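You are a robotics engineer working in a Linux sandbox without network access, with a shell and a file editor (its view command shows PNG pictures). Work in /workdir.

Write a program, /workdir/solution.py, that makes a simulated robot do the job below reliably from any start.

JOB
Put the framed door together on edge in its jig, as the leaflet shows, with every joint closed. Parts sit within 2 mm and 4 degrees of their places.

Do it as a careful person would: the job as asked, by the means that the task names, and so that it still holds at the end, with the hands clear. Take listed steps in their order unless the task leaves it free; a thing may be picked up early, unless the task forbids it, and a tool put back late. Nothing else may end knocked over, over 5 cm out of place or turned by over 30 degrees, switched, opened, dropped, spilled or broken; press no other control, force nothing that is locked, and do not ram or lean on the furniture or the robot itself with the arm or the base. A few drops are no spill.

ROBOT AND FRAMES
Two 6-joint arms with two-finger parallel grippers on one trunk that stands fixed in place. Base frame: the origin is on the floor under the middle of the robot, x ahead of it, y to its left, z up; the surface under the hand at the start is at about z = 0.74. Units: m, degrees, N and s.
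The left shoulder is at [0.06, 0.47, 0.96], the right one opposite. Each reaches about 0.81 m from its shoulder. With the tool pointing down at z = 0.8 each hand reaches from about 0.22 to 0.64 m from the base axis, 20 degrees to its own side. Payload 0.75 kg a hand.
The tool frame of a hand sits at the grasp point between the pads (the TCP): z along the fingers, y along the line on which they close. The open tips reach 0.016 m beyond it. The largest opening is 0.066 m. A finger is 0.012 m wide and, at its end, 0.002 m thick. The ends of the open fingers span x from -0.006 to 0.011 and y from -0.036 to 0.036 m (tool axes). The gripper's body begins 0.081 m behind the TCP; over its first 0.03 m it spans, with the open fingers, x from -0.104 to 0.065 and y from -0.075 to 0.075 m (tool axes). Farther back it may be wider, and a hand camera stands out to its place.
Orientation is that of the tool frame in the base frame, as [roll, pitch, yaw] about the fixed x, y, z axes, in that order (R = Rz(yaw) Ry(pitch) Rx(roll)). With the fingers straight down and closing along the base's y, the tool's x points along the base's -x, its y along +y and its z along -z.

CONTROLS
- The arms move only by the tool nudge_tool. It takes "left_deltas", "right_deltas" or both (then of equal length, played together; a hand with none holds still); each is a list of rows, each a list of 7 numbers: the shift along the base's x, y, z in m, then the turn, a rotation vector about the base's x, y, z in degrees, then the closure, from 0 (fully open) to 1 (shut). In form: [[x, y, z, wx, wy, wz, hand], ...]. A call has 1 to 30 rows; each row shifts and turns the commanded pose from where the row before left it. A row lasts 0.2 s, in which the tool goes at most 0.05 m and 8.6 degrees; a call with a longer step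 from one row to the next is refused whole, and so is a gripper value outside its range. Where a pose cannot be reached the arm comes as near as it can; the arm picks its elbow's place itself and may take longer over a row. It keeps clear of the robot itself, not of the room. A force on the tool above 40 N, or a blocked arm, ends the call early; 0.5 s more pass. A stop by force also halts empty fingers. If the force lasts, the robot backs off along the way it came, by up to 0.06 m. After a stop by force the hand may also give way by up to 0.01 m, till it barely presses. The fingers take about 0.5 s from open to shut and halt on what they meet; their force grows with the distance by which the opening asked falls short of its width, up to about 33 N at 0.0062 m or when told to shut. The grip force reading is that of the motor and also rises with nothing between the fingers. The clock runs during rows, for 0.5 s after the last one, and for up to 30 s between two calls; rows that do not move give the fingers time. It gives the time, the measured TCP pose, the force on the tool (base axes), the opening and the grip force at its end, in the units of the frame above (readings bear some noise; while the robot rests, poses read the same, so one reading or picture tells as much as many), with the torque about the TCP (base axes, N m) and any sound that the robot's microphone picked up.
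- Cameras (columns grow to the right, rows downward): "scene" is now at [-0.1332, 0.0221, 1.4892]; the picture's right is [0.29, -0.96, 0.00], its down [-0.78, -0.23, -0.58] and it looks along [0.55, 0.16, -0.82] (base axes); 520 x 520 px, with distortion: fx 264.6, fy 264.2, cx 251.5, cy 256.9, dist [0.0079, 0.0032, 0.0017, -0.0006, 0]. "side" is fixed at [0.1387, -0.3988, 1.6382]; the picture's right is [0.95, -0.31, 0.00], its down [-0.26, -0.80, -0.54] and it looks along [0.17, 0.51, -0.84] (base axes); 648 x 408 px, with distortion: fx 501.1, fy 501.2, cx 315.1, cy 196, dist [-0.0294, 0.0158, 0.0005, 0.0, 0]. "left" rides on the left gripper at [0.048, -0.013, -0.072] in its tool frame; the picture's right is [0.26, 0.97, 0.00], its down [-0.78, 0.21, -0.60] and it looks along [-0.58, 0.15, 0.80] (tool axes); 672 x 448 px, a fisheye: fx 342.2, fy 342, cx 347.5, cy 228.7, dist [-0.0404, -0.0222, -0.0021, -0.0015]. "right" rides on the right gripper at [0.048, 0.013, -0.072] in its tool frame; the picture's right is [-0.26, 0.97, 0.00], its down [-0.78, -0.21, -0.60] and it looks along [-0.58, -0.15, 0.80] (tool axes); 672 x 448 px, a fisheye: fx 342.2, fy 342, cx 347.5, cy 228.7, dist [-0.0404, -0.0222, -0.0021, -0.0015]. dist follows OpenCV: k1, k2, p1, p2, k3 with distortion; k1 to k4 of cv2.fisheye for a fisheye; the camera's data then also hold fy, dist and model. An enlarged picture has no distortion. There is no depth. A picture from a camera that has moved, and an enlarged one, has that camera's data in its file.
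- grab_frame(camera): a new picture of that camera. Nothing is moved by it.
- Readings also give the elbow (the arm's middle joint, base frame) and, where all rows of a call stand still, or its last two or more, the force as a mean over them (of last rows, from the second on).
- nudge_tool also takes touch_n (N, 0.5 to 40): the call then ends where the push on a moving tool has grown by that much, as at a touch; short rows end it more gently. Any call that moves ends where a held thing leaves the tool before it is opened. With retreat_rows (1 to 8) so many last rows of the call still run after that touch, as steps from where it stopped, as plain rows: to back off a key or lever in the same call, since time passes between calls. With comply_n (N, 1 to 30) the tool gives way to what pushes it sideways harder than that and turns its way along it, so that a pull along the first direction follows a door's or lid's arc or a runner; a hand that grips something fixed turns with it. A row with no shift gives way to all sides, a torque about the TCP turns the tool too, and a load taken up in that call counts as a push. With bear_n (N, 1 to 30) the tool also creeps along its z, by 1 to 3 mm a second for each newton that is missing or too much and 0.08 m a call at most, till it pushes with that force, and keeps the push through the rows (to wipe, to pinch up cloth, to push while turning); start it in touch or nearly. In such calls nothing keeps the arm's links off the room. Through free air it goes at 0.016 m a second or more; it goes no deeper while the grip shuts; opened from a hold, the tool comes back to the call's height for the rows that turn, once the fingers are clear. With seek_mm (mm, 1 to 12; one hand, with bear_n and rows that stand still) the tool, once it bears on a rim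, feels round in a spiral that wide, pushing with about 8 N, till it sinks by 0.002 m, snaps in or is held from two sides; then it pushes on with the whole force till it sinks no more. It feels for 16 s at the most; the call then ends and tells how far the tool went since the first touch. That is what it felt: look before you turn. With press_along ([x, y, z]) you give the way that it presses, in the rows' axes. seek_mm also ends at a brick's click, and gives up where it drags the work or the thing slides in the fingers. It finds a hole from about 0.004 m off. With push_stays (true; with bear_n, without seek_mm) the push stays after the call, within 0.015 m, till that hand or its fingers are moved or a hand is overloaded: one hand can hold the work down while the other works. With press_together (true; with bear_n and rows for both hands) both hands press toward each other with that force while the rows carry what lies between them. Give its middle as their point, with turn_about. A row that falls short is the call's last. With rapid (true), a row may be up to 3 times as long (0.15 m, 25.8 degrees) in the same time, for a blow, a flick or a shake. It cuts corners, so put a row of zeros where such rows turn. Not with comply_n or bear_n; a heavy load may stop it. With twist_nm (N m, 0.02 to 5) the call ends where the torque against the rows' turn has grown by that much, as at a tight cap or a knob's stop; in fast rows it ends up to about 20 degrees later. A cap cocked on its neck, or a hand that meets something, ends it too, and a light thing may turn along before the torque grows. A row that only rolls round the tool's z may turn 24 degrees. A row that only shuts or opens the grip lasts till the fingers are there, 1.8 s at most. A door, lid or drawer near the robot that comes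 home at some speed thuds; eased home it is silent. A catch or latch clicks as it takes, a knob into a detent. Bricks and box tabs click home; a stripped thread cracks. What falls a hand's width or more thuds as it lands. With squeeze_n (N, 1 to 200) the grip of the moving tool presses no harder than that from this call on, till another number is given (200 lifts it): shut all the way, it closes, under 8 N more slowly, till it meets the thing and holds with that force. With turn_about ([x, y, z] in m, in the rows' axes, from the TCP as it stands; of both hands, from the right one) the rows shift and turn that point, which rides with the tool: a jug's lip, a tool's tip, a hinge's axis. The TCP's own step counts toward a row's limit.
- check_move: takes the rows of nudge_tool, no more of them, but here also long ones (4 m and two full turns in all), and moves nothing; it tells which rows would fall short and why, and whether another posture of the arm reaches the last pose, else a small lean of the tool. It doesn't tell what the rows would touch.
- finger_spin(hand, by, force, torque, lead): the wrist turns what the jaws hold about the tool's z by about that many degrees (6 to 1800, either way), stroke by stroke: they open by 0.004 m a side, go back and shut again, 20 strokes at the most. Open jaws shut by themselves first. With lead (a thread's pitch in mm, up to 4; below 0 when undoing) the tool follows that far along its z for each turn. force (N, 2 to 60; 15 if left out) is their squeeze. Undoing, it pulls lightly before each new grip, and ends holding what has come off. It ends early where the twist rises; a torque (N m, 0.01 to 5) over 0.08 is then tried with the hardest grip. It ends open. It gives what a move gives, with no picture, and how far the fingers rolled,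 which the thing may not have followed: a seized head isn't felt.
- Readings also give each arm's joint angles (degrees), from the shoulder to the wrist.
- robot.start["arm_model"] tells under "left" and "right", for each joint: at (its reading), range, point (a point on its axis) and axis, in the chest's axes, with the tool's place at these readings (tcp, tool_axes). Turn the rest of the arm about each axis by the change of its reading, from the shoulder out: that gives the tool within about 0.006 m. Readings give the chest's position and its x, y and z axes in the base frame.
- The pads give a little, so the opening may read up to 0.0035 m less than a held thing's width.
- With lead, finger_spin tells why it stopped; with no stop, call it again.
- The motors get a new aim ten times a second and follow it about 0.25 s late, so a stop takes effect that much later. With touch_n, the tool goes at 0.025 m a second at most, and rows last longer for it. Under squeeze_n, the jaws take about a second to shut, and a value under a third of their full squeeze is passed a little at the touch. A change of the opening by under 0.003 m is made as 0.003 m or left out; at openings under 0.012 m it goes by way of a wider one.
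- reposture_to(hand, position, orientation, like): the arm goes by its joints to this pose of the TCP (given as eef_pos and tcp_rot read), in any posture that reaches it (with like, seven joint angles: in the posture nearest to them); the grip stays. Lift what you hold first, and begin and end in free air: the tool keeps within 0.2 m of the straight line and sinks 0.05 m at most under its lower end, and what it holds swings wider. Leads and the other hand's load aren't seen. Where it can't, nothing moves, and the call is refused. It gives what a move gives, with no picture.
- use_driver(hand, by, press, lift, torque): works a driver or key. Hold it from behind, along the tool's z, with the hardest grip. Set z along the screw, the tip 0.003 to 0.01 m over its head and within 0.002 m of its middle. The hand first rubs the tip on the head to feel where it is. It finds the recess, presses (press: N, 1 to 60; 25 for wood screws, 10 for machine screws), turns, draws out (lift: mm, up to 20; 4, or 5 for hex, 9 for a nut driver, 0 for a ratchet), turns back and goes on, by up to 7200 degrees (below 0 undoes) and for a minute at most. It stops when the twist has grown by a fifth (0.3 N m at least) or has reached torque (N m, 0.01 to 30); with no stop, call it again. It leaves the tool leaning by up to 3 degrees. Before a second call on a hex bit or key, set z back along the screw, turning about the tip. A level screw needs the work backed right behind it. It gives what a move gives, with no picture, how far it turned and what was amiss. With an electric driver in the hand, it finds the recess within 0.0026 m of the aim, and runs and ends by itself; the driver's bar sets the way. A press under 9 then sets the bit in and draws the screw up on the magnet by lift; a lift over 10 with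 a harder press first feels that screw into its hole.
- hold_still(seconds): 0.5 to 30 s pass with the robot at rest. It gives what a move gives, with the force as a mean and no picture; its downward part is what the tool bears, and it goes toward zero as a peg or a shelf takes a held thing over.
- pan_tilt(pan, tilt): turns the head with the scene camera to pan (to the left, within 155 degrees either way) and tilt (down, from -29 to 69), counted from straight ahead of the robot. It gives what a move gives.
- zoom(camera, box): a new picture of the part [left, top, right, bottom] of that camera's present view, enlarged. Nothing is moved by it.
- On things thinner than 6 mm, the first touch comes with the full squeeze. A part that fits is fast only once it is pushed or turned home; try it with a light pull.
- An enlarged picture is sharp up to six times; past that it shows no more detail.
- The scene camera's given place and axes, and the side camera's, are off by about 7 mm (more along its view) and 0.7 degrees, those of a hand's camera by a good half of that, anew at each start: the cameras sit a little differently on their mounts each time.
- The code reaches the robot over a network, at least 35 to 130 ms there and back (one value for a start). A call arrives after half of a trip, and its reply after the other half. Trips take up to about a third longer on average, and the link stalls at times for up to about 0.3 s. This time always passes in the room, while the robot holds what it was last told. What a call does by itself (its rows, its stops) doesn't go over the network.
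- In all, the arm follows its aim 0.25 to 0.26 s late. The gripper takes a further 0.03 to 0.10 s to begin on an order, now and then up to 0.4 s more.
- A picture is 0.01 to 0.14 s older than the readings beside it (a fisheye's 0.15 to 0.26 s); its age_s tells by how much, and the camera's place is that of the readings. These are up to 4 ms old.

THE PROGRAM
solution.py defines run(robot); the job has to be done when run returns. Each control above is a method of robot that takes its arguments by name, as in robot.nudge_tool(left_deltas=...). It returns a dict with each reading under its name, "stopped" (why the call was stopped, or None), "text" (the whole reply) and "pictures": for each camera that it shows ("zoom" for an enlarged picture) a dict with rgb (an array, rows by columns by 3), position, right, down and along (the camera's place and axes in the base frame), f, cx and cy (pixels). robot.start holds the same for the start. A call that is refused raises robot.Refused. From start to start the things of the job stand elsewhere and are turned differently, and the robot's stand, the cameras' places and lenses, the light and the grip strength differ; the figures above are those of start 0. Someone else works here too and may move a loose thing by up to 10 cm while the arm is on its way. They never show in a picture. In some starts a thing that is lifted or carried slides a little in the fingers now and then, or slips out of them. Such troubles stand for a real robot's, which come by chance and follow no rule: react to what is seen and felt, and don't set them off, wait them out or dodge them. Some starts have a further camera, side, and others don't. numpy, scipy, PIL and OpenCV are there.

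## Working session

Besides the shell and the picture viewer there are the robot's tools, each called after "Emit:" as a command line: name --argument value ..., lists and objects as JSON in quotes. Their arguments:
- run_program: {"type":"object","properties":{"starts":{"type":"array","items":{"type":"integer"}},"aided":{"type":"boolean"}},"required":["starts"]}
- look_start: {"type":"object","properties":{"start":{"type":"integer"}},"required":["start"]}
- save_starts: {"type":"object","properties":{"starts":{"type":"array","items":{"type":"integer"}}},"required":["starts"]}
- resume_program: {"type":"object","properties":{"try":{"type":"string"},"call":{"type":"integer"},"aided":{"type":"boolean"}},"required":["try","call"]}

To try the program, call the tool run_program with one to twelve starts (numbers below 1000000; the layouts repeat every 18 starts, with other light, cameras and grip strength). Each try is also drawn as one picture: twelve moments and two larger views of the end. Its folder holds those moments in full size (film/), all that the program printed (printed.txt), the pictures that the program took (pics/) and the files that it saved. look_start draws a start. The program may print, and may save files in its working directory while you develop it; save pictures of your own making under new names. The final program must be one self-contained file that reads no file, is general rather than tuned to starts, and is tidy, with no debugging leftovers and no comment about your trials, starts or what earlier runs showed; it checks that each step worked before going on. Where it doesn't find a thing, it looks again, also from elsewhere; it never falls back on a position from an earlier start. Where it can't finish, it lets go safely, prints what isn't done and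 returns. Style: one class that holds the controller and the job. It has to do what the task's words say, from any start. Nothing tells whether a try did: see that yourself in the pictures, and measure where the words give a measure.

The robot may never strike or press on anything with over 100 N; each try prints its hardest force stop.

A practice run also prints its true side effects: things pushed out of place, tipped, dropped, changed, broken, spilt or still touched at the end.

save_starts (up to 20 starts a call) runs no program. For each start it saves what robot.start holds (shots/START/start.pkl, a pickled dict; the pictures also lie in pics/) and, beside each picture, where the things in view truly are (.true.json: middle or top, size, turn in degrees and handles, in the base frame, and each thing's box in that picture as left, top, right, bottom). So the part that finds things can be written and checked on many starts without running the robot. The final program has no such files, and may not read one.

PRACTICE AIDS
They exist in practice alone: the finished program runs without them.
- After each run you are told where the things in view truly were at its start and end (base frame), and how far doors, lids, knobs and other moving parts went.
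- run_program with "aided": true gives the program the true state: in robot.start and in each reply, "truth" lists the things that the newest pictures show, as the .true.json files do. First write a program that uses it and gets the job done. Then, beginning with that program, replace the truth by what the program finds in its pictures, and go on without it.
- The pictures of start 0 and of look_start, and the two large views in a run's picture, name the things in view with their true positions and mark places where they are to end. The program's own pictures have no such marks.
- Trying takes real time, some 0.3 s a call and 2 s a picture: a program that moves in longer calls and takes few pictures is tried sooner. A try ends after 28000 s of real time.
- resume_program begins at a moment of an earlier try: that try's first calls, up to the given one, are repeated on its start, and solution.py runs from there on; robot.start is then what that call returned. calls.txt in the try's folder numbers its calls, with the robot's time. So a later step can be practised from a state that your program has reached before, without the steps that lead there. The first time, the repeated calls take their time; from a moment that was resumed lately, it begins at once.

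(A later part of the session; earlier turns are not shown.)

```bash
cd /workdir && cat src/e_fit* src/f_search* src/g_grasps*
```

```text
# ---------------------------------------------------------------- fitting the things to pictures

# A pose expected within a spread (a covariance in the base's axes), alone or riding on a parent's pose.
Belief = namedtuple("Belief", "mean spread parent", defaults=[None])


def within(*sizes):
    """The covariance of shifts (mm) along x, y, z and turns (degrees) about them."""
    return np.diag((np.array(sizes) * np.repeat([MM, DEG], 3)) ** 2)


def gather_edges(views, poses, names, reach, spacing):
    """The edges of the named things that should show in the views, with the pictures' edges near them."""
    found = []
    for view in views:
        pieces = seen_in(view, poses)
        for name in names:
            edges = visible_edges(view, poses[view.camera], FORMS[name], poses[name], pieces, spacing)
            if len(edges.local):
                find_edges(view, edges, reach)
                edges.view, edges.name = view, name
                found.append(edges)
    return found


def rough_fit(views, poses, names, key, spread, reach=24):
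    """Moves one camera or thing to where, within reach pixels, the named things' edges suit the views best."""
    found = gather_edges(views, poses, names, reach, 14)
    if found:
        slopes = [edge_motion(e.view, poses[e.view.camera], poses[e.name], e)[1 if e.name == key else 2] for e in found]
        step = best_step(np.concatenate([e.offsets for e in found]), np.concatenate([e.merits for e in found]),
                         np.concatenate(slopes), np.linalg.cholesky(spread), reach)
        poses[key] = moved(poses[key], step)


def fine_fit(views, poses, names, beliefs, spacing=6):
    """Fits all poses that have a belief to the views together. Tells how well each thing's edges were found."""
    slot = {key: slice(6 * index, 6 * index + 6) for index, key in enumerate(beliefs)}
    found = gather_edges(views, poses, names, 8, spacing)
    for blur in (3, 3, 2, 2, 1.3, 1.3, 1, 0.8, 0.8):
        slopes, misses = [], []
        for key, prior in beliefs.items():
            slope, mean = np.zeros((6, 6 * len(slot))), prior.mean
            slope[:, slot[key]] = np.eye(6)
            if prior.parent:
                mean = poses[prior.parent] @ mean
                slope[:, slot[prior.parent]] = -levered(mean[:3, 3] - poses[prior.parent][:3, 3])
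            scale = np.linalg.inv(np.linalg.cholesky(prior.spread))
            slopes.append(scale @ slope)
            misses.append(scale @ step_between(poses[key], mean))
        for edges in found:
            camera = edges.view.camera
            moved_by, with_body, with_eye = edge_motion(edges.view, poses[camera], poses[edges.name], edges)
            edges.miss, edges.weight = match(edges.offsets, edges.merits, moved_by, blur)
            slope = np.zeros((len(moved_by), 6 * len(slot)))
            for key, block in ((edges.name, with_body), (camera, with_eye)):
                if key in slot:
                    slope[:, slot[key]] = block
            scale = np.sqrt(edges.weight * min(1, 150 / len(moved_by)))
            slopes.append(slope * scale[:, None])
            misses.append(edges.miss * scale)
        slopes, misses = np.concatenate(slopes), np.concatenate(misses)
        spread = np.linalg.inv(slopes.T @ slopes)
        step = spread @ slopes.T @ misses
        for key in slot:
            poses[key] = moved(poses[key], step[slot[key]])
    fit = SimpleNamespace(spread={key: spread[slot[key], slot[key]] for key in slot}, hits=Counter(), counts=Counter())
    fit.edges = found  # DEV
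    for edges in found:
        hit = (np.abs(edges.miss) < 1.2) & (edges.weight > 0.03)
        for key, hits in ((edges.name, hit), (edges.view.camera, hit), ((edges.name, "ends"), hit[edges.short])):
            fit.hits[key] += hits.sum()
            fit.counts[key] += len(hits)
    return fit


def agreement(fit, key):
    """The share of a thing's or camera's edge points that lie on edges of the pictures; a thing's ends must, too."""
    return min(fit.hits[key] / (fit.counts[key] + 5), (fit.hits[key, "ends"] + 12) / (fit.counts[key, "ends"] + 6))


def merit(fit, name):
    """The edge points of a thing that were found, less something for those that weren't."""
    return sum(1.6 * fit.hits[key] - 0.6 * fit.counts[key] for key in (name, (name, "ends")))


def fit_one(views, poses, name, frame, spread):
    """Fits one thing to the views from a guess."""
    poses = {**poses, name: frame}
    rough_fit(views, poses, [name], name, spread)
    for _ in range(2):
        fit = fine_fit(views, poses, [name], {name: Belief(frame, spread)})
    return SimpleNamespace(frame=poses[name], agreement=agreement(fit, name), merit=merit(fit, name), count=fit.counts[name])


# ---------------------------------------------------------------- searching whole pictures

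def all_pixels(view, stride):
    return np.stack(np.meshgrid(*[np.arange(0, size, stride) for size in view.size]), -1).astype(float)


def local_contrast(tone, scale):
    return np.clip(cv2.GaussianBlur(tone, (0, 0), 1.2 * scale) - cv2.GaussianBlur(tone, (0, 0), 7 * scale), -0.3, 0.3)


def search_board(view, eye):
    """Likely poses of the board, best first: where the parts and the jig stand out from it as they should."""
    guess = pose(WORK_MIDDLE, turn(-90 * DEG * Z))
    pixels = all_pixels(view, 2)
    rays = pixel_rays(view, eye, pixels.reshape(-1, 2))
    distance, paint, normal = cast(solids([(FORMS[name], guess @ HOMES[name]) for name in FORMS]), eye[:3, 3], rays)
    drawn = expected_tones(np.where(paint, paint, BOARD), np.where(paint[:, None], normal, Z))
    wanted = local_contrast(drawn.reshape(pixels.shape), 0.5).reshape(-1, 2) * (0.6, 1) * (paint[:, None] > 0)
    chances = np.abs(wanted).sum(1)
    picked = np.random.default_rng(0).choice(len(rays), 250, p=chances / chances.sum())
    points = carry(inverse(guess), eye[:3, 3] + rays[picked] * distance[picked, None])
    field = local_contrast(tones(view.image), 1)
    offsets = np.arange(-0.2, 0.2, 0.008)
    places = WORK_MIDDLE + np.array([(x, 1.4 * y, 0) for x in offsets for y in offsets])
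    found = []
    for yaw in range(-130, -49, 2):
        axes = turn(yaw * DEG * Z)
        score = (look_up(field, project(view, eye, places[:, None] + points @ axes.T)[0]) * unit(wanted[picked])).sum((1, 2))
        found.append((score.max(), pose(places[score.argmax()], axes)))
    return [frame for _, frame in sorted(found, key=lambda entry: -entry[0])[:3]]


def stray_blue(view, poses):
    """How much each pixel looks like a part (1) or like wood (-1); 0 where something known may hide one."""
    eye, pixels = poses[view.camera], all_pixels(view, 3)
    paint = cast(seen_in(view, poses), eye[:3, 3], pixel_rays(view, eye, pixels.reshape(-1, 2)))[1]
    paint = cv2.resize(paint.reshape(pixels.shape[:2]).astype(np.uint8), view.size, interpolation=cv2.INTER_NEAREST)
    brightness, blueness = np.moveaxis(tones(view.image), -1, 0)
    wood = np.median(blueness[paint == BOARD]) if np.any(paint == BOARD) else -0.6
    field = np.clip((blueness - wood - 0.38) / 0.15, -1, 1)
    field = np.where((paint == 0) & (field > 0), np.where(brightness < 6.1, 0.5 * field, -1), field)
    known = cv2.dilate(np.isin(paint, (BLUE, ROBOT)).astype(np.uint8), np.ones((7, 7)))
    return np.pad(np.where(known, 0, field)[1:-1, 1:-1], 1).astype(np.float32)


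def corners_of(form):
    return np.array(list(itertools.product((-1, 1), repeat=3))) * form.body


def search_part(views, poses, name, random):
    """Likely poses of a part, best first: where it covers the most stray blue and the least wood in the views."""
    form, board = FORMS[name], poses["board"]
    points = np.r_[corners_of(form), np.clip(random.normal(size=(70, 3)), -1, 1) * (form.body - MM)]
    faces = np.prod(form.body) / form.body
    fields = [stray_blue(view, poses) for view in views]

    def score(places, turns):
        axes = turns.as_matrix()
        spots = places[:, None] + points @ axes.transpose(0, 2, 1)
        on_board = carry(inverse(board), spots)
        ground = np.where((np.abs(on_board[..., :2]) < FORMS["board"].half[:2]).all(-1), 0, -18 * MM)
        gap = (on_board[..., 2] - ground).min(1)
        total = np.minimum(gap, 0) / 0.02 - np.maximum(gap, 0) / 0.5
        for view, field in zip(views, fields):
            eye = poses[view.camera]
            area = np.abs(np.einsum("ni,nij->nj", unit(places - eye[:3, 3]), axes)) @ faces / faces.max()
            total += area * look_up(field, project(view, eye, spots)[0]).mean(1)
        return total

    seeds = []
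    for view, field in zip(views, fields):
        eye = poses[view.camera]
        rays = pixel_rays(view, eye, np.argwhere(field > 0.3)[:, ::-1])
        rays = random.permutation(rays[rays[:, 2] < -0.1])
        heights = board[2, 3] + random.choice([0.01, 0.025, 0.04, 0.06, 0.1], (len(rays), 1))
        places = eye[:3, 3] + rays * ((heights - eye[2, 3]) / rays[:, 2:])
        seeds.append(places[(np.abs(carry(inverse(board), places)[:, :2]) < (0.45, 0.26)).all(1)][:3000])
    if not sum(map(len, seeds)):
        return []
    places = random.choice(np.concatenate(seeds), 20000)
    sides = 90 * DEG * np.array([0 * X, X, X, Y])[random.integers(4, size=len(places))]
    turns = Rotation.from_rotvec(random.uniform(0, np.pi, (len(places), 1)) * Z) * Rotation.from_rotvec(sides)
    scores = score(places, turns)
    best = np.argsort(-scores)[:250]
    places, turns, scores = places[best], turns[best], scores[best]
    for size in np.geomspace(10 * MM, 0.8 * MM, 90):
        new_places = places + random.normal(size=places.shape) * size * random.random((len(places), 1))
        new_turns = turns * Rotation.from_rotvec(random.normal(size=places.shape) * size * faces.min() / faces
                                                 / np.sort(form.body)[1] * random.random((len(places), 1)))
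        new_scores = score(new_places, new_turns)
        better = new_scores > scores
        places[better], scores[better] = new_places[better], new_scores[better]
        turns = Rotation.from_quat(np.where(better[:, None], new_turns.as_quat(), turns.as_quat()))
    found = []
    for index in np.argsort(-scores)[:150]:
        frame = pose(places[index], turns[int(index)].as_matrix())
        if scores[index] > 0.1 and all(apart(form, frame, other) > 10 * MM for other in found):
            found.append(frame)
    return found[:6]


def apart(form, first, second):
    """How far the corners of a part in one pose are from the nearest ones in another."""
    corners = corners_of(form)
    return np.linalg.norm(carry(first, corners)[:, None] - carry(second, corners), axis=-1).min(1).max()


def laid_flat(form, frame, board):
    """The nearest pose in which a part rests on the board with one face."""
    face = np.abs(frame[2, :3]).argmax()
    up = frame[:3, face] * np.sign(frame[2, face])
    axes = turn(unit(np.cross(up, Z)) * np.arccos(min(up[2], 1))) @ frame[:3, :3]
    return pose((*frame[:2, 3], board[2, 3] + form.half[face]), axes)


def flips(name):
    """The half turns after which a part fills the same room, but has its groove elsewhere."""
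    axes = (X,) if FORMS[name] is STILE else (Z,) if FORMS[name] is RAIL else ()
    return [np.eye(4)] + [pose(axes=turn(np.pi * axis)) for axis in axes]


def twins(name):
    """The half turns after which a part is just as it was."""
    axes = (Z,) if FORMS[name] is STILE else (X,) if FORMS[name] is RAIL else (X, Y, Z)
    return [np.eye(4)] + [pose(axes=turn(np.pi * axis)) for axis in axes]


def nearest_twin(name, frame, other):
    """Of the poses that are all one to a part, the one turned most like another."""
    return max(frame @ twins(name), key=lambda twin: np.trace(twin[:3, :3].T @ other[:3, :3]))


# ---------------------------------------------------------------- grasps and joints

PAD = np.array([2.5, 0, 8]) * MM


def grasps_of(form):
    """All ways to pinch a part: tool poses in its frame, their widths, and how poorly the pads lie on it."""
    half, frames, widths, flaws = form.body, [], [], []
    for closing in np.flatnonzero(half < 0.028):
        first, second = (axis for axis in range(3) if axis != closing)
        spans = [np.linspace(-1, 1, 2 * int(half[axis] / (2 * MM + half[axis] / 22)) + 1) * (half[axis] - 2 * MM)
                 for axis in (first, second)]
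        spots = np.zeros((len(spans[0]) * len(spans[1]), 3))
        spots[:, [first, second]] = list(itertools.product(*spans))
        for angle, sign in itertools.product(np.arange(0, 360, 7.5) * DEG, (-1, 1)):
            ahead, across = np.cos(angle) * np.eye(3)[first] + np.sin(angle) * np.eye(3)[second], sign * np.eye(3)[closing]
            axes = np.c_[np.cross(across, ahead), across, ahead]
            depth = ((half + spots * np.sign(ahead)) / np.maximum(np.abs(ahead), 1e-6))[:, [first, second]].min(1)
            edge = (half - np.abs(spots + 5 * MM * ahead))[:, [first, second]].min(1)
            good = (depth > 7 * MM) & (depth < 0.042) & (edge > 2 * MM)
            frames += [pose(spot - axes @ PAD, axes) for spot in spots[good]]
            widths += [2 * half[closing]] * good.sum()
            flaws += list(np.maximum(0.02 - depth[good], 0) / 0.008 + np.maximum(0.01 - edge[good], 0) / 0.008)
    return SimpleNamespace(frames=np.array(frames), widths=np.array(widths), flaws=np.array(flaws))


def opening_for(width):
    return min(width + 0.022, 0.066)


def hand_shapes(tool, width):
    return [(finger, tool @ pose(side * width / 2 * Y)) for finger, side in zip(FINGERS, (-1, 1))] + [(PALM, tool)]


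def backed_off(tool, distance):
    """The tool drawn back along its fingers and upward."""
    return shifted(tool, distance * unit(0.6 * Z - tool[:3, 2]))


# How a part goes into the frame, in the frame's axes (x along the jig's slot, z up), one end first:
# on: what carries it; height: of its middle over that thing's; lead: the corner that enters first, from the part's
# middle; depth: how far that sinks in all; inset: how far short of its place along x it enters; tilt: at that time.
Joint = namedtuple("Joint", "on height lead depth inset tilt")
RAIL_JOINT = Joint("lower stile", 73 * MM, (18.5 * MM, -60 * MM), 12 * MM, 9 * MM, 8 * DEG)
JOINTS = {"lower stile": Joint("jig", 22.5 * MM, (148 * MM, -25 * MM), 20 * MM, 9 * MM, 4 * DEG),
          "first rail": RAIL_JOINT, "second rail": RAIL_JOINT,
          "panel": Joint("lower stile", 72 * MM, (110.5 * MM, -60 * MM), 109 * MM, 5 * MM, 8 * DEG),
          "upper stile": Joint("lower stile", 146 * MM, (141.5 * MM, -25 * MM), 12 * MM, -6 * MM, 7 * DEG)}
RAIL_PLACE = 123 * MM


def seat_of(name, base, end):
    """A part's pose in the finished door; for a rail, at that end (1 or -1 along the base's x)."""
    if FORMS[name] is RAIL:
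        return base @ pose((end * RAIL_PLACE, 0, JOINTS[name].height), turn(np.pi * (end > 0) * Z))
    return base @ pose(JOINTS[name].height * Z, turn(np.pi * (name == "upper stile") * X))


def on_way_in(name, base, seat, end, height, inset, tilt):
    """The part's pose with its leading corner at a height over its last place, set back and tilted."""
    along, up = JOINTS[name].lead
    corner = seat[:3, 3] + base[:3, :3] @ (end * along, 0, up)
    return shifted(swung(seat, corner, end * tilt * base[:3, 1]), base[:3, :3] @ (-end * inset, 0, height))
```

```bash
cd /workdir && sed -n 1,250p src/m_class.py
```

```text
# ---------------------------------------------------------------- the controller and the job

class Trouble(Exception):
    """A step didn't work; the job looks again and takes it up anew."""


class DoorBuilder:
    """Fits models of the things to the pictures, learns the arms' errors from them and builds the door."""

    def __init__(self, robot):
        self.robot, self.reply = robot, robot.start
        self.lenses = robot.start["pictures"]
        self.poses, self.mounted, self.lost, self.set_in = {}, {}, {}, set()
        self.groove_evidence, self.ready = Counter(), False
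        self.stand = (STAND, pose(robot.start["chest position"]))
        self.random = np.random.default_rng(0)
        self.arms = {hand: self.new_arm(hand) for hand in HANDS}

    def new_arm(self, hand):
        """An arm with its errors still to be learnt: of six joint readings, its base and its camera's mount."""
        chain = arm_chain(self.reply, hand)
        joints = read_joints(chain, self.reply, hand)
        doubt = np.r_[np.array([2, 2, 2, 4, 3, 4]) * DEG, np.array([9, 9, 4]) * MM, np.array([1, 1, 2.5]) * MM, [0.4 * DEG] * 3]
        return SimpleNamespace(
            chain=chain, joints=joints, aim=joints, wanted=joints, way=np.zeros(6), width=0.066, closure=0.0,
            sag=np.array([0, 0.9, 0.5, 0, 0, 0]) * DEG, slack=np.array([0.2, 0.5, 0.25, 0.1, 0.1, 0.1]) * DEG,
            mount=inverse(forward(chain, joints).tool) @ camera_pose(self.lenses[hand]), side=np.sign(chain.points[1, 1]),
            errors=np.zeros(15), doubt=np.diag(doubt ** 2), load=None, grip=None)

    # ------------------------------------------------------------ where the arms truly are

    def posture(self, hand, joints=None):
        arm = self.arms[hand]
        result = forward(arm.chain, (arm.joints if joints is None else joints) + arm.errors[:6])
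        result.tool, result.points = shifted(result.tool, arm.errors[6:9]), result.points + arm.errors[6:9]
        return result

    def tool(self, hand):
        return self.posture(hand).tool

    def mount(self, hand):
        return moved(self.arms[hand].mount, self.arms[hand].errors[9:])

    def joints_for(self, hand, tool, spare=0):
        """The readings at which the tool truly has a pose; None unless all joints have that angle to spare."""
        arm = self.arms[hand]
        joints = backward(arm.chain, shifted(tool, -arm.errors[6:9]))
        if joints is None:
            return None
        joints, (low, high) = joints - arm.errors[:6], arm.chain.limits
        unbent = np.array([-180, -180, 10, -180, 5, -180]) * DEG
        return joints if np.min([joints - np.maximum(low, unbent), high - joints]) > spare + DEG else None

    def holder(self, name):
        return next((hand for hand, arm in self.arms.items() if arm.load == name), None)

    def bodies(self, hand, joints=None, width=None):
        """The arm's fingers, palm and links as (shape, pose) pairs."""
        arm = self.posture(hand, joints)
        placed = hand_shapes(arm.tool, self.arms[hand].width if width is None else width)
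        for start, end in ((2, 4), (1, 2)):
            along = unit(arm.points[end] - arm.points[start])
            placed.append((LINK, pose(arm.points[start], np.c_[along, arm.axes[1], np.cross(along, arm.axes[1])])))
        return placed

    def camera_model(self, hand):
        """The pose that the hand's camera should have, how it moves with the arm's errors, and its spread."""
        arm = self.posture(hand)
        eye = arm.tool @ self.mount(hand)
        slopes = np.c_[np.c_[np.cross(arm.axes, eye[:3, 3] - arm.points), arm.axes].T, np.eye(6, 3),
                       np.kron(np.eye(2), arm.tool[:3, :3])]
        noise = np.diag(np.repeat([1.0 * MM, 0.2 * DEG], 3) ** 2)
        return eye, slopes, slopes @ self.arms[hand].doubt @ slopes.T + noise

    def learn_arm(self, hand, fit):
        """Takes the fitted pose of the hand's camera into the arm's errors (a Kalman step)."""
        if agreement(fit, hand) < 0.5:
            return
        arm = self.arms[hand]
        before = arm.errors
        for _ in range(3):
            eye, slopes, expected = self.camera_model(hand)
            gain = arm.doubt @ slopes.T @ np.linalg.inv(expected + fit.spread[hand])
            arm.errors = before + gain @ (step_between(eye, self.poses[hand]) + slopes @ (arm.errors - before))
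        drift = np.r_[[0.04 * DEG] * 6, [0.3 * MM] * 3, np.zeros(6)]
        arm.doubt = arm.doubt - gain @ slopes @ arm.doubt + np.diag(drift ** 2)

    # ------------------------------------------------------------ moving

    def take_reply(self, reply):
        self.reply = reply
        for hand, arm in self.arms.items():
            arm.joints, arm.width = read_joints(arm.chain, reply, hand), reply[hand + "_width"]
            if arm.load:
                self.poses[arm.load] = self.tool(hand) @ arm.grip
            if arm.load and arm.width < 2.5 * MM:
                self.lost[arm.load], arm.load = self.poses.pop(arm.load), None

    def play(self, hand, path, rest=2, free=True, **options):
        """Leads the arm through joint angles, one row each. It allows for each joint's sag and for the slack
        that friction leaves, and learns both from where moves through free air end."""
        arm, aims, load = self.arms[hand], [], self.arms[hand].load
        for joints in path:
            arm.way, arm.wanted = np.clip(arm.way + (joints - arm.wanted) / (0.15 * DEG), -1, 1), joints
            aims.append(joints - arm.sag + arm.slack * arm.way)
        aims += (aims[-1:] or [arm.aim]) * rest
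        for first in range(0, len(aims), 30):
            frames = [forward(arm.chain, aim).tool for aim in [arm.aim] + aims[first:first + 30]]
            steps = [step_between(start, end) / np.repeat([1, DEG], 3) for start, end in zip(frames, frames[1:])]
            rows = [[*step.tolist(), arm.closure] for step in steps]
            self.take_reply(self.robot.nudge_tool(**{hand + "_deltas": rows}, **options))
            arm.aim = aims[first + len(rows) - 1]
            if self.reply["stopped"]:
                arm.aim, arm.wanted, arm.way = arm.joints, arm.joints + arm.sag, np.zeros(6)
                raise Trouble(f"the {hand} arm {self.reply['stopped']}")
            if arm.load != load:
                raise Trouble(f"the {load} slipped out of the fingers")
        if free and path:
            miss = np.clip(arm.joints - arm.wanted, -2 * DEG, 2 * DEG)
            arm.sag = arm.sag + 0.4 * miss
            arm.slack = np.clip(arm.slack - 0.12 * miss * arm.way, 0, 1.5 * DEG)

    def spaced(self, hand, corners, pace):
        """Joint angles from the present aim through the corners, at most pace (m) a row, easing in and out."""
        arm = self.arms[hand]
        corners = np.array([arm.wanted, *corners])
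        fine = np.concatenate([np.linspace(a, b, 4, endpoint=False) for a, b in zip(corners, corners[1:])] + [corners[-1:]])
        frames = [forward(arm.chain, joints).tool for joints in fine]
        steps = np.array([step_between(start, end) for start, end in zip(frames, frames[1:])])
        sizes = [np.linalg.norm(steps[:, :3], axis=1), 0.3 * np.linalg.norm(steps[:, 3:], axis=1),
                 0.2 * np.abs(np.diff(fine, axis=0)).max(1)]
        way = np.r_[0, np.cumsum(np.max(sizes, axis=0) + 1e-9)]
        count = int(way[-1] / pace) + 1
        rates = np.minimum(np.minimum(np.arange(count + 2) + 1, count + 2 - np.arange(count + 2)), 3) if count > 3 else np.ones(count)
        marks = np.cumsum(rates) / np.sum(rates) * way[-1]
        return list(np.array([np.interp(marks, way, column) for column in fine.T]).T)

    def glide(self, hand, *tools, pace=0.012, **options):
        """Moves the tool in straight lines through poses near by."""
        arm = self.arms[hand]
        start, corners = self.posture(hand, arm.wanted).tool, []
        for tool in tools:
            step = step_between(start, tool)
            count = int(max(np.linalg.norm(step[:3]) / 0.015, np.linalg.norm(step[3:]) / (5 * DEG))) + 1
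            corners += [self.joints_for(hand, moved(start, step * (index + 1) / count)) for index in range(count)]
            start = tool
        if any(joints is None for joints in corners):
            raise Trouble(f"the {hand} hand can't reach along its way")
        self.play(hand, self.spaced(hand, corners, pace), **options)

    def settle(self, hand, tool, tolerance=1.5 * MM):
        """Aims anew, in free air, till the tool rests at a pose."""
        for _ in range(4):
            miss = step_between(self.tool(hand), tool)
            if np.linalg.norm(miss[:3]) < tolerance and np.linalg.norm(miss[3:]) < DEG:
                return
            self.glide(hand, tool)

    def obstacles(self, hand, skip=()):
        """All that the hand may run into: the things, the table, the leaflet's side of it and the other arm."""
        things = [(FORMS[name], self.poses[name]) for name in FORMS if name in self.poses and name not in skip]
        other = self.bodies(other_hand(hand)) if hand else []
        return solids(things + other + [(SURROUNDINGS, self.poses["board"]), self.stand])

    def room(self, hand, joints, pieces, width=None):
        """The least distance of the arm and its load from the obstacles."""
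        arm = self.arms[hand]
        placed = self.bodies(hand, joints, width)[:4]
        if arm.load:
            placed.append((FORMS[arm.load], self.posture(hand, joints).tool @ arm.grip))
        return clearance(placed, pieces)

    def find_way(self, hand, goal, bow):
        """Joint angles along a free way to the goal: the direct one, bowed aside and raised or lowered by a search.
        A load is kept low, where it comes to least harm if it slips."""
        arm, pieces = self.arms[hand], self.obstacles(hand, [self.arms[hand].load])
        start, last = arm.wanted, int(np.abs(goal - arm.wanted).max() / (2.5 * DEG)) + 2
        line = [shifted(self.posture(hand, start + share * (goal - start)).tool, bow * np.sin(np.pi * share))
                for share in np.linspace(0, 1, last + 1)]
        tight = [(end, self.room(hand, end, pieces) - 2 * MM) for end in (start, goal)]
        queue, done = [(0, 0, 0, 0, ())], {}
        while queue:
            _, cost, index, level, way = heapq.heappop(queue)
            if (index, level) in done:
                continue
            tool = shifted(line[index], level * 0.01 * Z)
            joints = done[index, level] = self.joints_for(hand, tool) if way else start
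            if joints is None or way and np.abs(joints - done[way[-1]]).max() > 15 * DEG:
                continue
            if self.room(hand, joints, pieces) < min(0.02, *[room + 0.1 * np.abs(joints - end).max() for end, room in tight]):
                continue
            way += ((index, level),)
            if (index, level) == (last, 0):
                return np.array([done[node] for node in way])
            height = carry(tool @ arm.grip, corners_of(FORMS[arm.load]))[:, 2].min() - WORK_MIDDLE[2] if arm.load else 0
            for ahead, up in ((1, 0), (1, 1), (1, -1), (0, 1), (0, -1)):
                total = cost + np.hypot(ahead, up) * (1 + max(height, 0) / 0.015)
                if index + ahead <= last and abs(level + up) < 30:
                    heapq.heappush(queue, (total + last - index - ahead, total, index + ahead, level + up, way))
        return None

    def travel(self, hand, tool):
        """Takes the tool to a pose by a way that keeps clear of everything."""
        arm, goal = self.arms[hand], self.joints_for(hand, tool)
        if goal is None:
            raise Trouble(f"the {hand} hand can't reach where it should go")
        if np.abs(goal - arm.wanted).max() < DEG:
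            return
        for attempt in range(10):
            way = self.find_way(hand, goal, self.random.normal(size=3) * (0.012, 0.012, 0) * attempt)
            if way is not None:
                for _ in range(2):
                    way[1:-1] = (way[:-2] + 2 * way[1:-1] + way[2:]) / 4
                self.play(hand, self.spaced(hand, way[1:], 0.02 if arm.load else 0.032))
                return
        raise Trouble(f"no free way for the {hand} arm")

    def parking(self, hand):
        return pose((0.3, 0.5 * self.arms[hand].side, 1.06), DOWN)

    def reposture(self, hand):
        """Parks an empty arm by its joints, after which its aim is known exactly."""
        arm, tool = self.arms[hand], self.parking(hand)
        aim = backward(arm.chain, tool)
        like = np.zeros(7)
        like[arm.chain.used] = aim / DEG
        angles = Rotation.from_matrix(tool[:3, :3]).as_euler("xyz", degrees=True)
        self.take_reply(self.robot.reposture_to(hand=hand, position=tool[:3, 3].tolist(), orientation=angles.tolist(),
                                                like=like.tolist()))
        arm.aim, arm.wanted, arm.way = aim, aim + arm.sag, np.zeros(6)

    def set_fingers(self, hand, width, **options):
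        self.arms[hand].closure = float(np.clip(1 - width / 0.066, 0, 1))
        self.play(hand, [], rest=4, **options)

    # ------------------------------------------------------------ looking

    def snap(self, camera, focus=None, radius=0.1):
        """An enlarged picture of a ball of space, or the widest one that the camera gives."""
        lens = self.lenses[camera]
        size = np.array(lens["rgb"].shape[1::-1])
        middle, half = np.array([lens["cx"], lens["cy"]]), size.min() / 2
        if focus is not None:
            local = carry(inverse(self.poses[camera]), [focus])
            middle = lens_pixels(lens, local)[0]
            half = np.clip(lens["f"] * radius / np.linalg.norm(local), size.max() / 14, half)
        corner = np.clip(middle - half, 0, size - 2 * half).astype(int)
        reply = self.robot.zoom(camera=camera, box=[*corner.tolist(), *(corner + int(2 * half)).tolist()])
```

```bash
cd /workdir && sed -n 251,500p src/m_class.py
```

```text
        return make_view(camera, reply["pictures"]["zoom"], self.bodies("left") + self.bodies("right") + [self.stand])

    def known(self):
        return [name for name in FORMS if name in self.poses]

    def base(self, name):
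        """The upright frame of what carries a part, with x the way of the jig's."""
        carrier = self.poses[JOINTS[name].on]
        along = unit(carrier[:3, 0] * (1, 1, 0)) * np.sign(carrier[:3, 0] @ self.poses["jig"][:3, 0])
        return pose(carrier[:3, 3], np.c_[along, np.cross(Z, along), Z])

    def end_of(self, name):
        """The end of the jig (1 or -1 along its x) to which a part is nearer."""
        return 1 if carry(inverse(self.poses["jig"]), self.poses[name][:3, 3])[0] > 0 else -1

    def seat(self, name):
        """The pose in the finished door that is nearest to a part's present one."""
        return nearest_twin(name, seat_of(name, self.base(name), self.end_of(name)), self.poses[name])

    def is_seated(self, name):
        """Whether all corners of a part are at their places in the door."""
        if name not in self.poses or self.holder(name) or JOINTS[name].on not in {"jig", *self.set_in}:
            return False
        corners = corners_of(FORMS[name])
        misses = (carry(self.poses[name], corners) - carry(self.seat(name), corners)) @ self.base(name)[:3, :3]
        self.note("  misfit", name, misses.mean(0) * 1e3, np.abs(misses).max(0) * 1e3)  # DEV
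        return np.all(np.abs(misses).max(0) < (3 * MM, 6 * MM, 3 * MM)) and abs(misses[:, 0].mean()) < 2 * MM

    def expectation(self, name):
        """Where a thing should be, and how freely it may have moved."""
        hand, frame = self.holder(name), self.poses[name]
        if hand:
            tool = self.tool(hand)
            axes = levered(frame[:3, 3] - carry(tool, PAD)) @ np.kron(np.eye(2), tool[:3, :3])
            spread = axes @ within(2, 0.4, 2, 0.5, 2.5, 0.5) @ axes.T
            return Belief(inverse(self.mount(hand)) @ self.arms[hand].grip, spread, hand)
        if name == "jig":
            return Belief(frame, within(0.5, 0.5, 0.1, 0.05, 0.05, 0.2))
        if name in self.set_in and JOINTS[name].on in self.poses:
            axes = np.kron(np.eye(2), self.poses["jig"][:3, :3])
            return Belief(self.seat(name), axes @ within(1.5, 1.5, 0.6, 1.5, 0.5, 0.7) @ axes.T)
        flat = laid_flat(FORMS[name], frame, self.poses["board"])
        if apart(FORMS[name], frame, flat) < 2.5 * MM:
            return Belief(flat, within(1.5, 1.5, 0.3, 0.3, 0.3, 0.7))
        return Belief(frame, within(2, 2, 2, 1.5, 1.5, 1))

    def find_camera(self, views, camera, mean, spread):
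        """Finds a camera's pose from the things that stand still, with more tries the less it is known."""
        still = [name for name in self.known() if not self.holder(name)]
        own = [view for view in views if view.camera == camera]
        step = np.minimum(np.sqrt(np.diag(spread)), np.repeat([7 * MM, 1.5 * DEG], 3))
        vague = np.sqrt(np.diag(spread))[3:].max() > 1.5 * DEG
        found = []
        for attempt in range(16 if vague else 3):
            poses = {**self.poses, camera: moved(mean, self.scatter(spread) * min(attempt, 1))}
            rough_fit(own, poses, still, camera, np.diag(step ** 2) if vague else 2 * spread, 36 if vague else 24)
            fit = fine_fit(own, poses, still, {camera: Belief(mean, 4 * spread)}, 10)
            miss = step_between(mean, poses[camera])
            found.append((merit(fit, camera) - miss @ np.linalg.solve(spread, miss), agreement(fit, camera), poses[camera]))
            if agreement(fit, camera) > 0.7:
                break
        _, share, self.poses[camera] = max(found, key=lambda entry: entry[0])
        return share

    def scatter(self, spread):
        return self.random.multivariate_normal(np.zeros(6), spread)

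    def fit_all(self, views, beliefs):
        fine_fit(views, self.poses, self.known(), beliefs)
        return fine_fit(views, self.poses, self.known(), beliefs)

    def look_at(self, name, hands, point=None):
        """Looks at a part (and a point near it) with the fixed cameras and those of some hands, brings all poses
        up to date and makes sure that the part lies as it was thought to."""
        middle, radius = self.poses[name][:3, 3], max(np.linalg.norm(FORMS[name].half), 0.09) + 0.02
        views = [self.snap(camera, middle if point is None else (middle + point) / 2, radius) for camera in self.mounted]
        views += [self.snap(hand) for hand in hands]
        beliefs = {camera: Belief(mean, within(0.2, 0.2, 0.2, 0.02, 0.02, 0.02)) for camera, mean in self.mounted.items()}
        beliefs.update({thing: self.expectation(thing) for thing in self.known()[1:]})
        for hand in HANDS:
            self.poses[hand], _, spread = self.camera_model(hand)
            beliefs[hand] = Belief(self.poses[hand], spread)
            if hand in hands:
                self.find_camera(views, hand, self.poses[hand], spread)
        for part in self.known()[2:]:
            prior = beliefs[part]
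            if prior.parent:
                self.poses[part] = self.poses[prior.parent] @ prior.mean
            if part == name or part in self.set_in:
                rough_fit(views, self.poses, [part], part, prior.spread + within(1, 1, 1, 0.2, 0.2, 0.2))
        fit, holder = self.fit_all(views, beliefs), self.holder(name)
        if agreement(fit, name) < 0.65:
            spread = beliefs[name].spread
            guesses = [moved(self.poses[name], self.scatter(20 * spread)) for _ in range(24)]
            best = max((fit_one(views, self.poses, name, guess, 4 * spread) for guess in guesses), key=lambda found: found.merit)
            self.note("  rescue", round(agreement(fit, name), 2), round(merit(fit, name)), round(best.agreement, 2), round(best.merit), step_between(self.poses[name], best.frame) * U)  # DEV
            if best.merit > merit(fit, name) + 10:
                self.poses[name] = best.frame
                beliefs[name] = Belief(inverse(self.poses[holder]) @ best.frame if holder else best.frame, spread, holder)
                fit = self.fit_all(views, beliefs)
        for hand in hands:
            self.learn_arm(hand, fit)
        if agreement(fit, name) < 0.4:
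            raise Trouble(f"the {name} isn't where it should be")
        flipped = self.groove_is_opposite(views, name)
        if flipped:
            self.poses[name] = self.poses[name] @ flips(name)[-1]
        if holder:
            self.hold(holder, name)
        if flipped:
            raise Trouble(f"the {name} has its groove on the other side")

    def groove_is_opposite(self, views, name):
        """Weighs, with all earlier looks, whether a loose part has its groove on the side thought."""
        if name in self.set_in or len(flips(name)) == 1:
            return False
        first, second = (merit(fine_fit(views, {**self.poses, name: frame}, [name], {name: Belief(frame, within(*[0.2] * 6))}), name)
                         for frame in self.poses[name] @ flips(name))
        evidence = self.groove_evidence[name] + first - second
        self.note("      groove", round(first - second))  # DEV
        self.groove_evidence[name] = evidence if evidence > -25 else -evidence
        return evidence <= -25

    def hand_view(self, hand, tool):
        """Takes the tool to a pose, looks from there and learns from where its camera proves to be."""
        self.travel(hand, tool)
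        self.poses[hand], _, spread = self.camera_model(hand)
        view = self.snap(hand)
        if self.find_camera([view], hand, self.poses[hand], spread) > 0.5:
            self.learn_arm(hand, self.fit_all([view], {hand: Belief(self.poses[hand], 4 * spread)}))
        view.camera = (hand, self.reply["time"])
        self.poses[view.camera] = self.poses[hand]
        return view

    def look_over(self, spot):
        """A view of a spot from a hand above it, from a side picked by chance."""
        for attempt in range(2000):
            hand = HANDS[int(spot[1] + self.random.normal() * attempt * MM < 0)]
            axes = turn(self.random.normal(size=3) * (0.4, 0.4, 0)) @ turn(self.random.uniform(-np.pi, np.pi) * Z) @ DOWN
            eye = pose(axes=axes) @ self.mount(hand)
            tool = pose(spot - 0.26 * eye[:3, 2] - eye[:3, 3], axes)
            joints = self.joints_for(hand, tool, 10 * DEG)
            if joints is not None and tool[2, 3] > WORK_MIDDLE[2] + 0.14 and self.room(hand, joints, self.obstacles(hand)) > 0.04:
                return self.hand_view(hand, tool)
        raise Trouble("no hand can look over the spot")

    def board_views(self):
        board = self.poses["board"]
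        return [self.snap(camera, carry(board, (along, 0, 0.04)), 0.2) for camera in self.mounted for along in (-0.24, 0, 0.24)]

    def find_board(self):
        """Finds the board, and from it the true poses of the fixed cameras."""
        for pan, tilt in ((0, 50), (20, 45), (-20, 45)):
            self.take_reply(self.robot.pan_tilt(pan=pan, tilt=tilt))
            given = {camera: camera_pose(self.robot.grab_frame(camera=camera)["pictures"][camera])
                     for camera in self.lenses if camera not in HANDS}
            self.poses, self.mounted = dict(given), dict(given)
            for board in search_board(self.snap("scene", WORK_MIDDLE, 0.62), given["scene"]):
                self.poses.update({name: board @ HOMES[name] for name in FORMS}, **given)
                views = self.board_views()
                if self.find_camera(views, "scene", given["scene"], within(9, 9, 7, 0.7, 0.7, 1.4)) < 0.5:
                    continue
                step = step_between(self.poses["scene"], given["scene"]) * (1, 1, 0, 0, 0, 1)
                back = moved(self.poses["scene"], step) @ inverse(self.poses["scene"])
                self.poses.update({name: back @ self.poses[name] for name in (*FORMS, "scene")})
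                self.mounted = {"scene": self.poses["scene"]}
                for camera in given.keys() - {"scene"}:
                    if self.find_camera(views, camera, given[camera], within(10, 10, 10, 1, 1, 1.6)) > 0.5:
                        self.mounted[camera] = self.poses[camera]
                return
        self.poses = {}
        raise Trouble("the board with the jig isn't to be seen")

    def likeliest_pose(self, name, wide, views):
        """Searches wide views for a lost part and fits the finds to close ones. Of about equal fits it takes one
        that lies flat on the board and is turned as the part last was."""
        form, found = FORMS[name], []
        for frame, flip in itertools.product(search_part(wide, self.poses, name, self.random), flips(name)):
            free = fit_one(views, self.poses, name, frame @ flip, within(5, 5, 4, 4, 4, 3))
            flat = fit_one(views, self.poses, name, laid_flat(form, frame @ flip, self.poses["board"]), within(5, 5, 0.3, 0.3, 0.3, 3))
            for fit in (free, flat):
                change = step_between(nearest_twin(name, self.lost[name], fit.frame), fit.frame)
                fit.flat = fit is flat
                fit.merit += 0.12 * abs(fit.merit) * fit.flat - 4 * np.linalg.norm(change[3:])
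            found += [free, flat]
        return max(found, key=lambda fit: fit.merit, default=None)

    def search_for(self, name, views):
        """Searches for a lost part: with the fixed cameras, and from the hands as well if that leaves doubt."""
        wide = [self.snap(camera, self.poses["board"][:3, 3], 0.5) for camera in self.mounted]
        for looks in range(5 if self.ready else 1):
            best = self.likeliest_pose(name, wide, views + wide[len(self.mounted):])
            self.note("search", name, looks, best and (round(best.agreement, 2), round(best.merit), best.count, best.flat, best.frame[:3, 3] * 1e3, best.frame[2, :3]))  # DEV
            if best and best.agreement > (0.7, 0.7, 0.6, 0.5, 0.5)[looks] and (best.flat or looks > 1):
                self.poses[name], self.groove_evidence[name] = best.frame, 0
                del self.lost[name]
                return
            if self.ready:
                anywhere = carry(self.poses["board"], self.random.uniform(-1, 1, 3) * FORMS["board"].half * 0.7)
                wide.append(self.look_over(best.frame[:3, 3] if best and best.agreement > 0.3 else anywhere))

    def survey(self):
        """Checks where the parts are, searches for those that have moved, and notes which ones sit in the door."""
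        views = self.board_views()
        for name in self.known()[2:]:
            if not self.holder(name):
                found = fit_one(views, self.poses, name, self.poses[name], self.expectation(name).spread)
                self.note("  survey", name, round(found.agreement, 2), found.count)  # DEV
                if found.agreement > 0.55:
                    self.poses[name] = found.frame
                elif found.count > 30:
                    self.lost[name] = self.poses.pop(name)
        if not any(arm.load for arm in self.arms.values()):
            for name in sorted(self.lost, key=lambda name: -np.prod(np.sort(FORMS[name].half)[1:])):
                self.search_for(name, views)
        self.set_in = set()
        for name in PARTS:
            if self.is_seated(name):
                self.set_in.add(name)

    def learn_hand(self, hand):
        """Shows the board to the hand's camera from several postures."""
        side, jig = self.arms[hand].side, self.poses["jig"][:3, 3]
        shoulder = self.arms[hand].chain.points[1]
        middle = shoulder + unit((jig - shoulder) * (1, 1, 0)) * 0.42
        for height, yaw, lean in ((1.04, -20, 5), (1.0, -90, 20), (0.98, 30, 30), (0.97, -70, 0)):
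            axes = turn(lean * DEG * unit(np.cross(jig - shoulder, Z))) @ turn(side * yaw * DEG * Z) @ DOWN
            if self.joints_for(hand, pose((*middle[:2], height), axes)) is not None:
                self.hand_view(hand, pose((*middle[:2], height), axes))
        self.travel(hand, self.parking(hand))

    def get_ready(self):
        for hand in HANDS:
            self.reposture(hand)
        self.find_board()
        self.survey()
        for hand in HANDS:
            self.learn_hand(hand)
        self.ready = True
```

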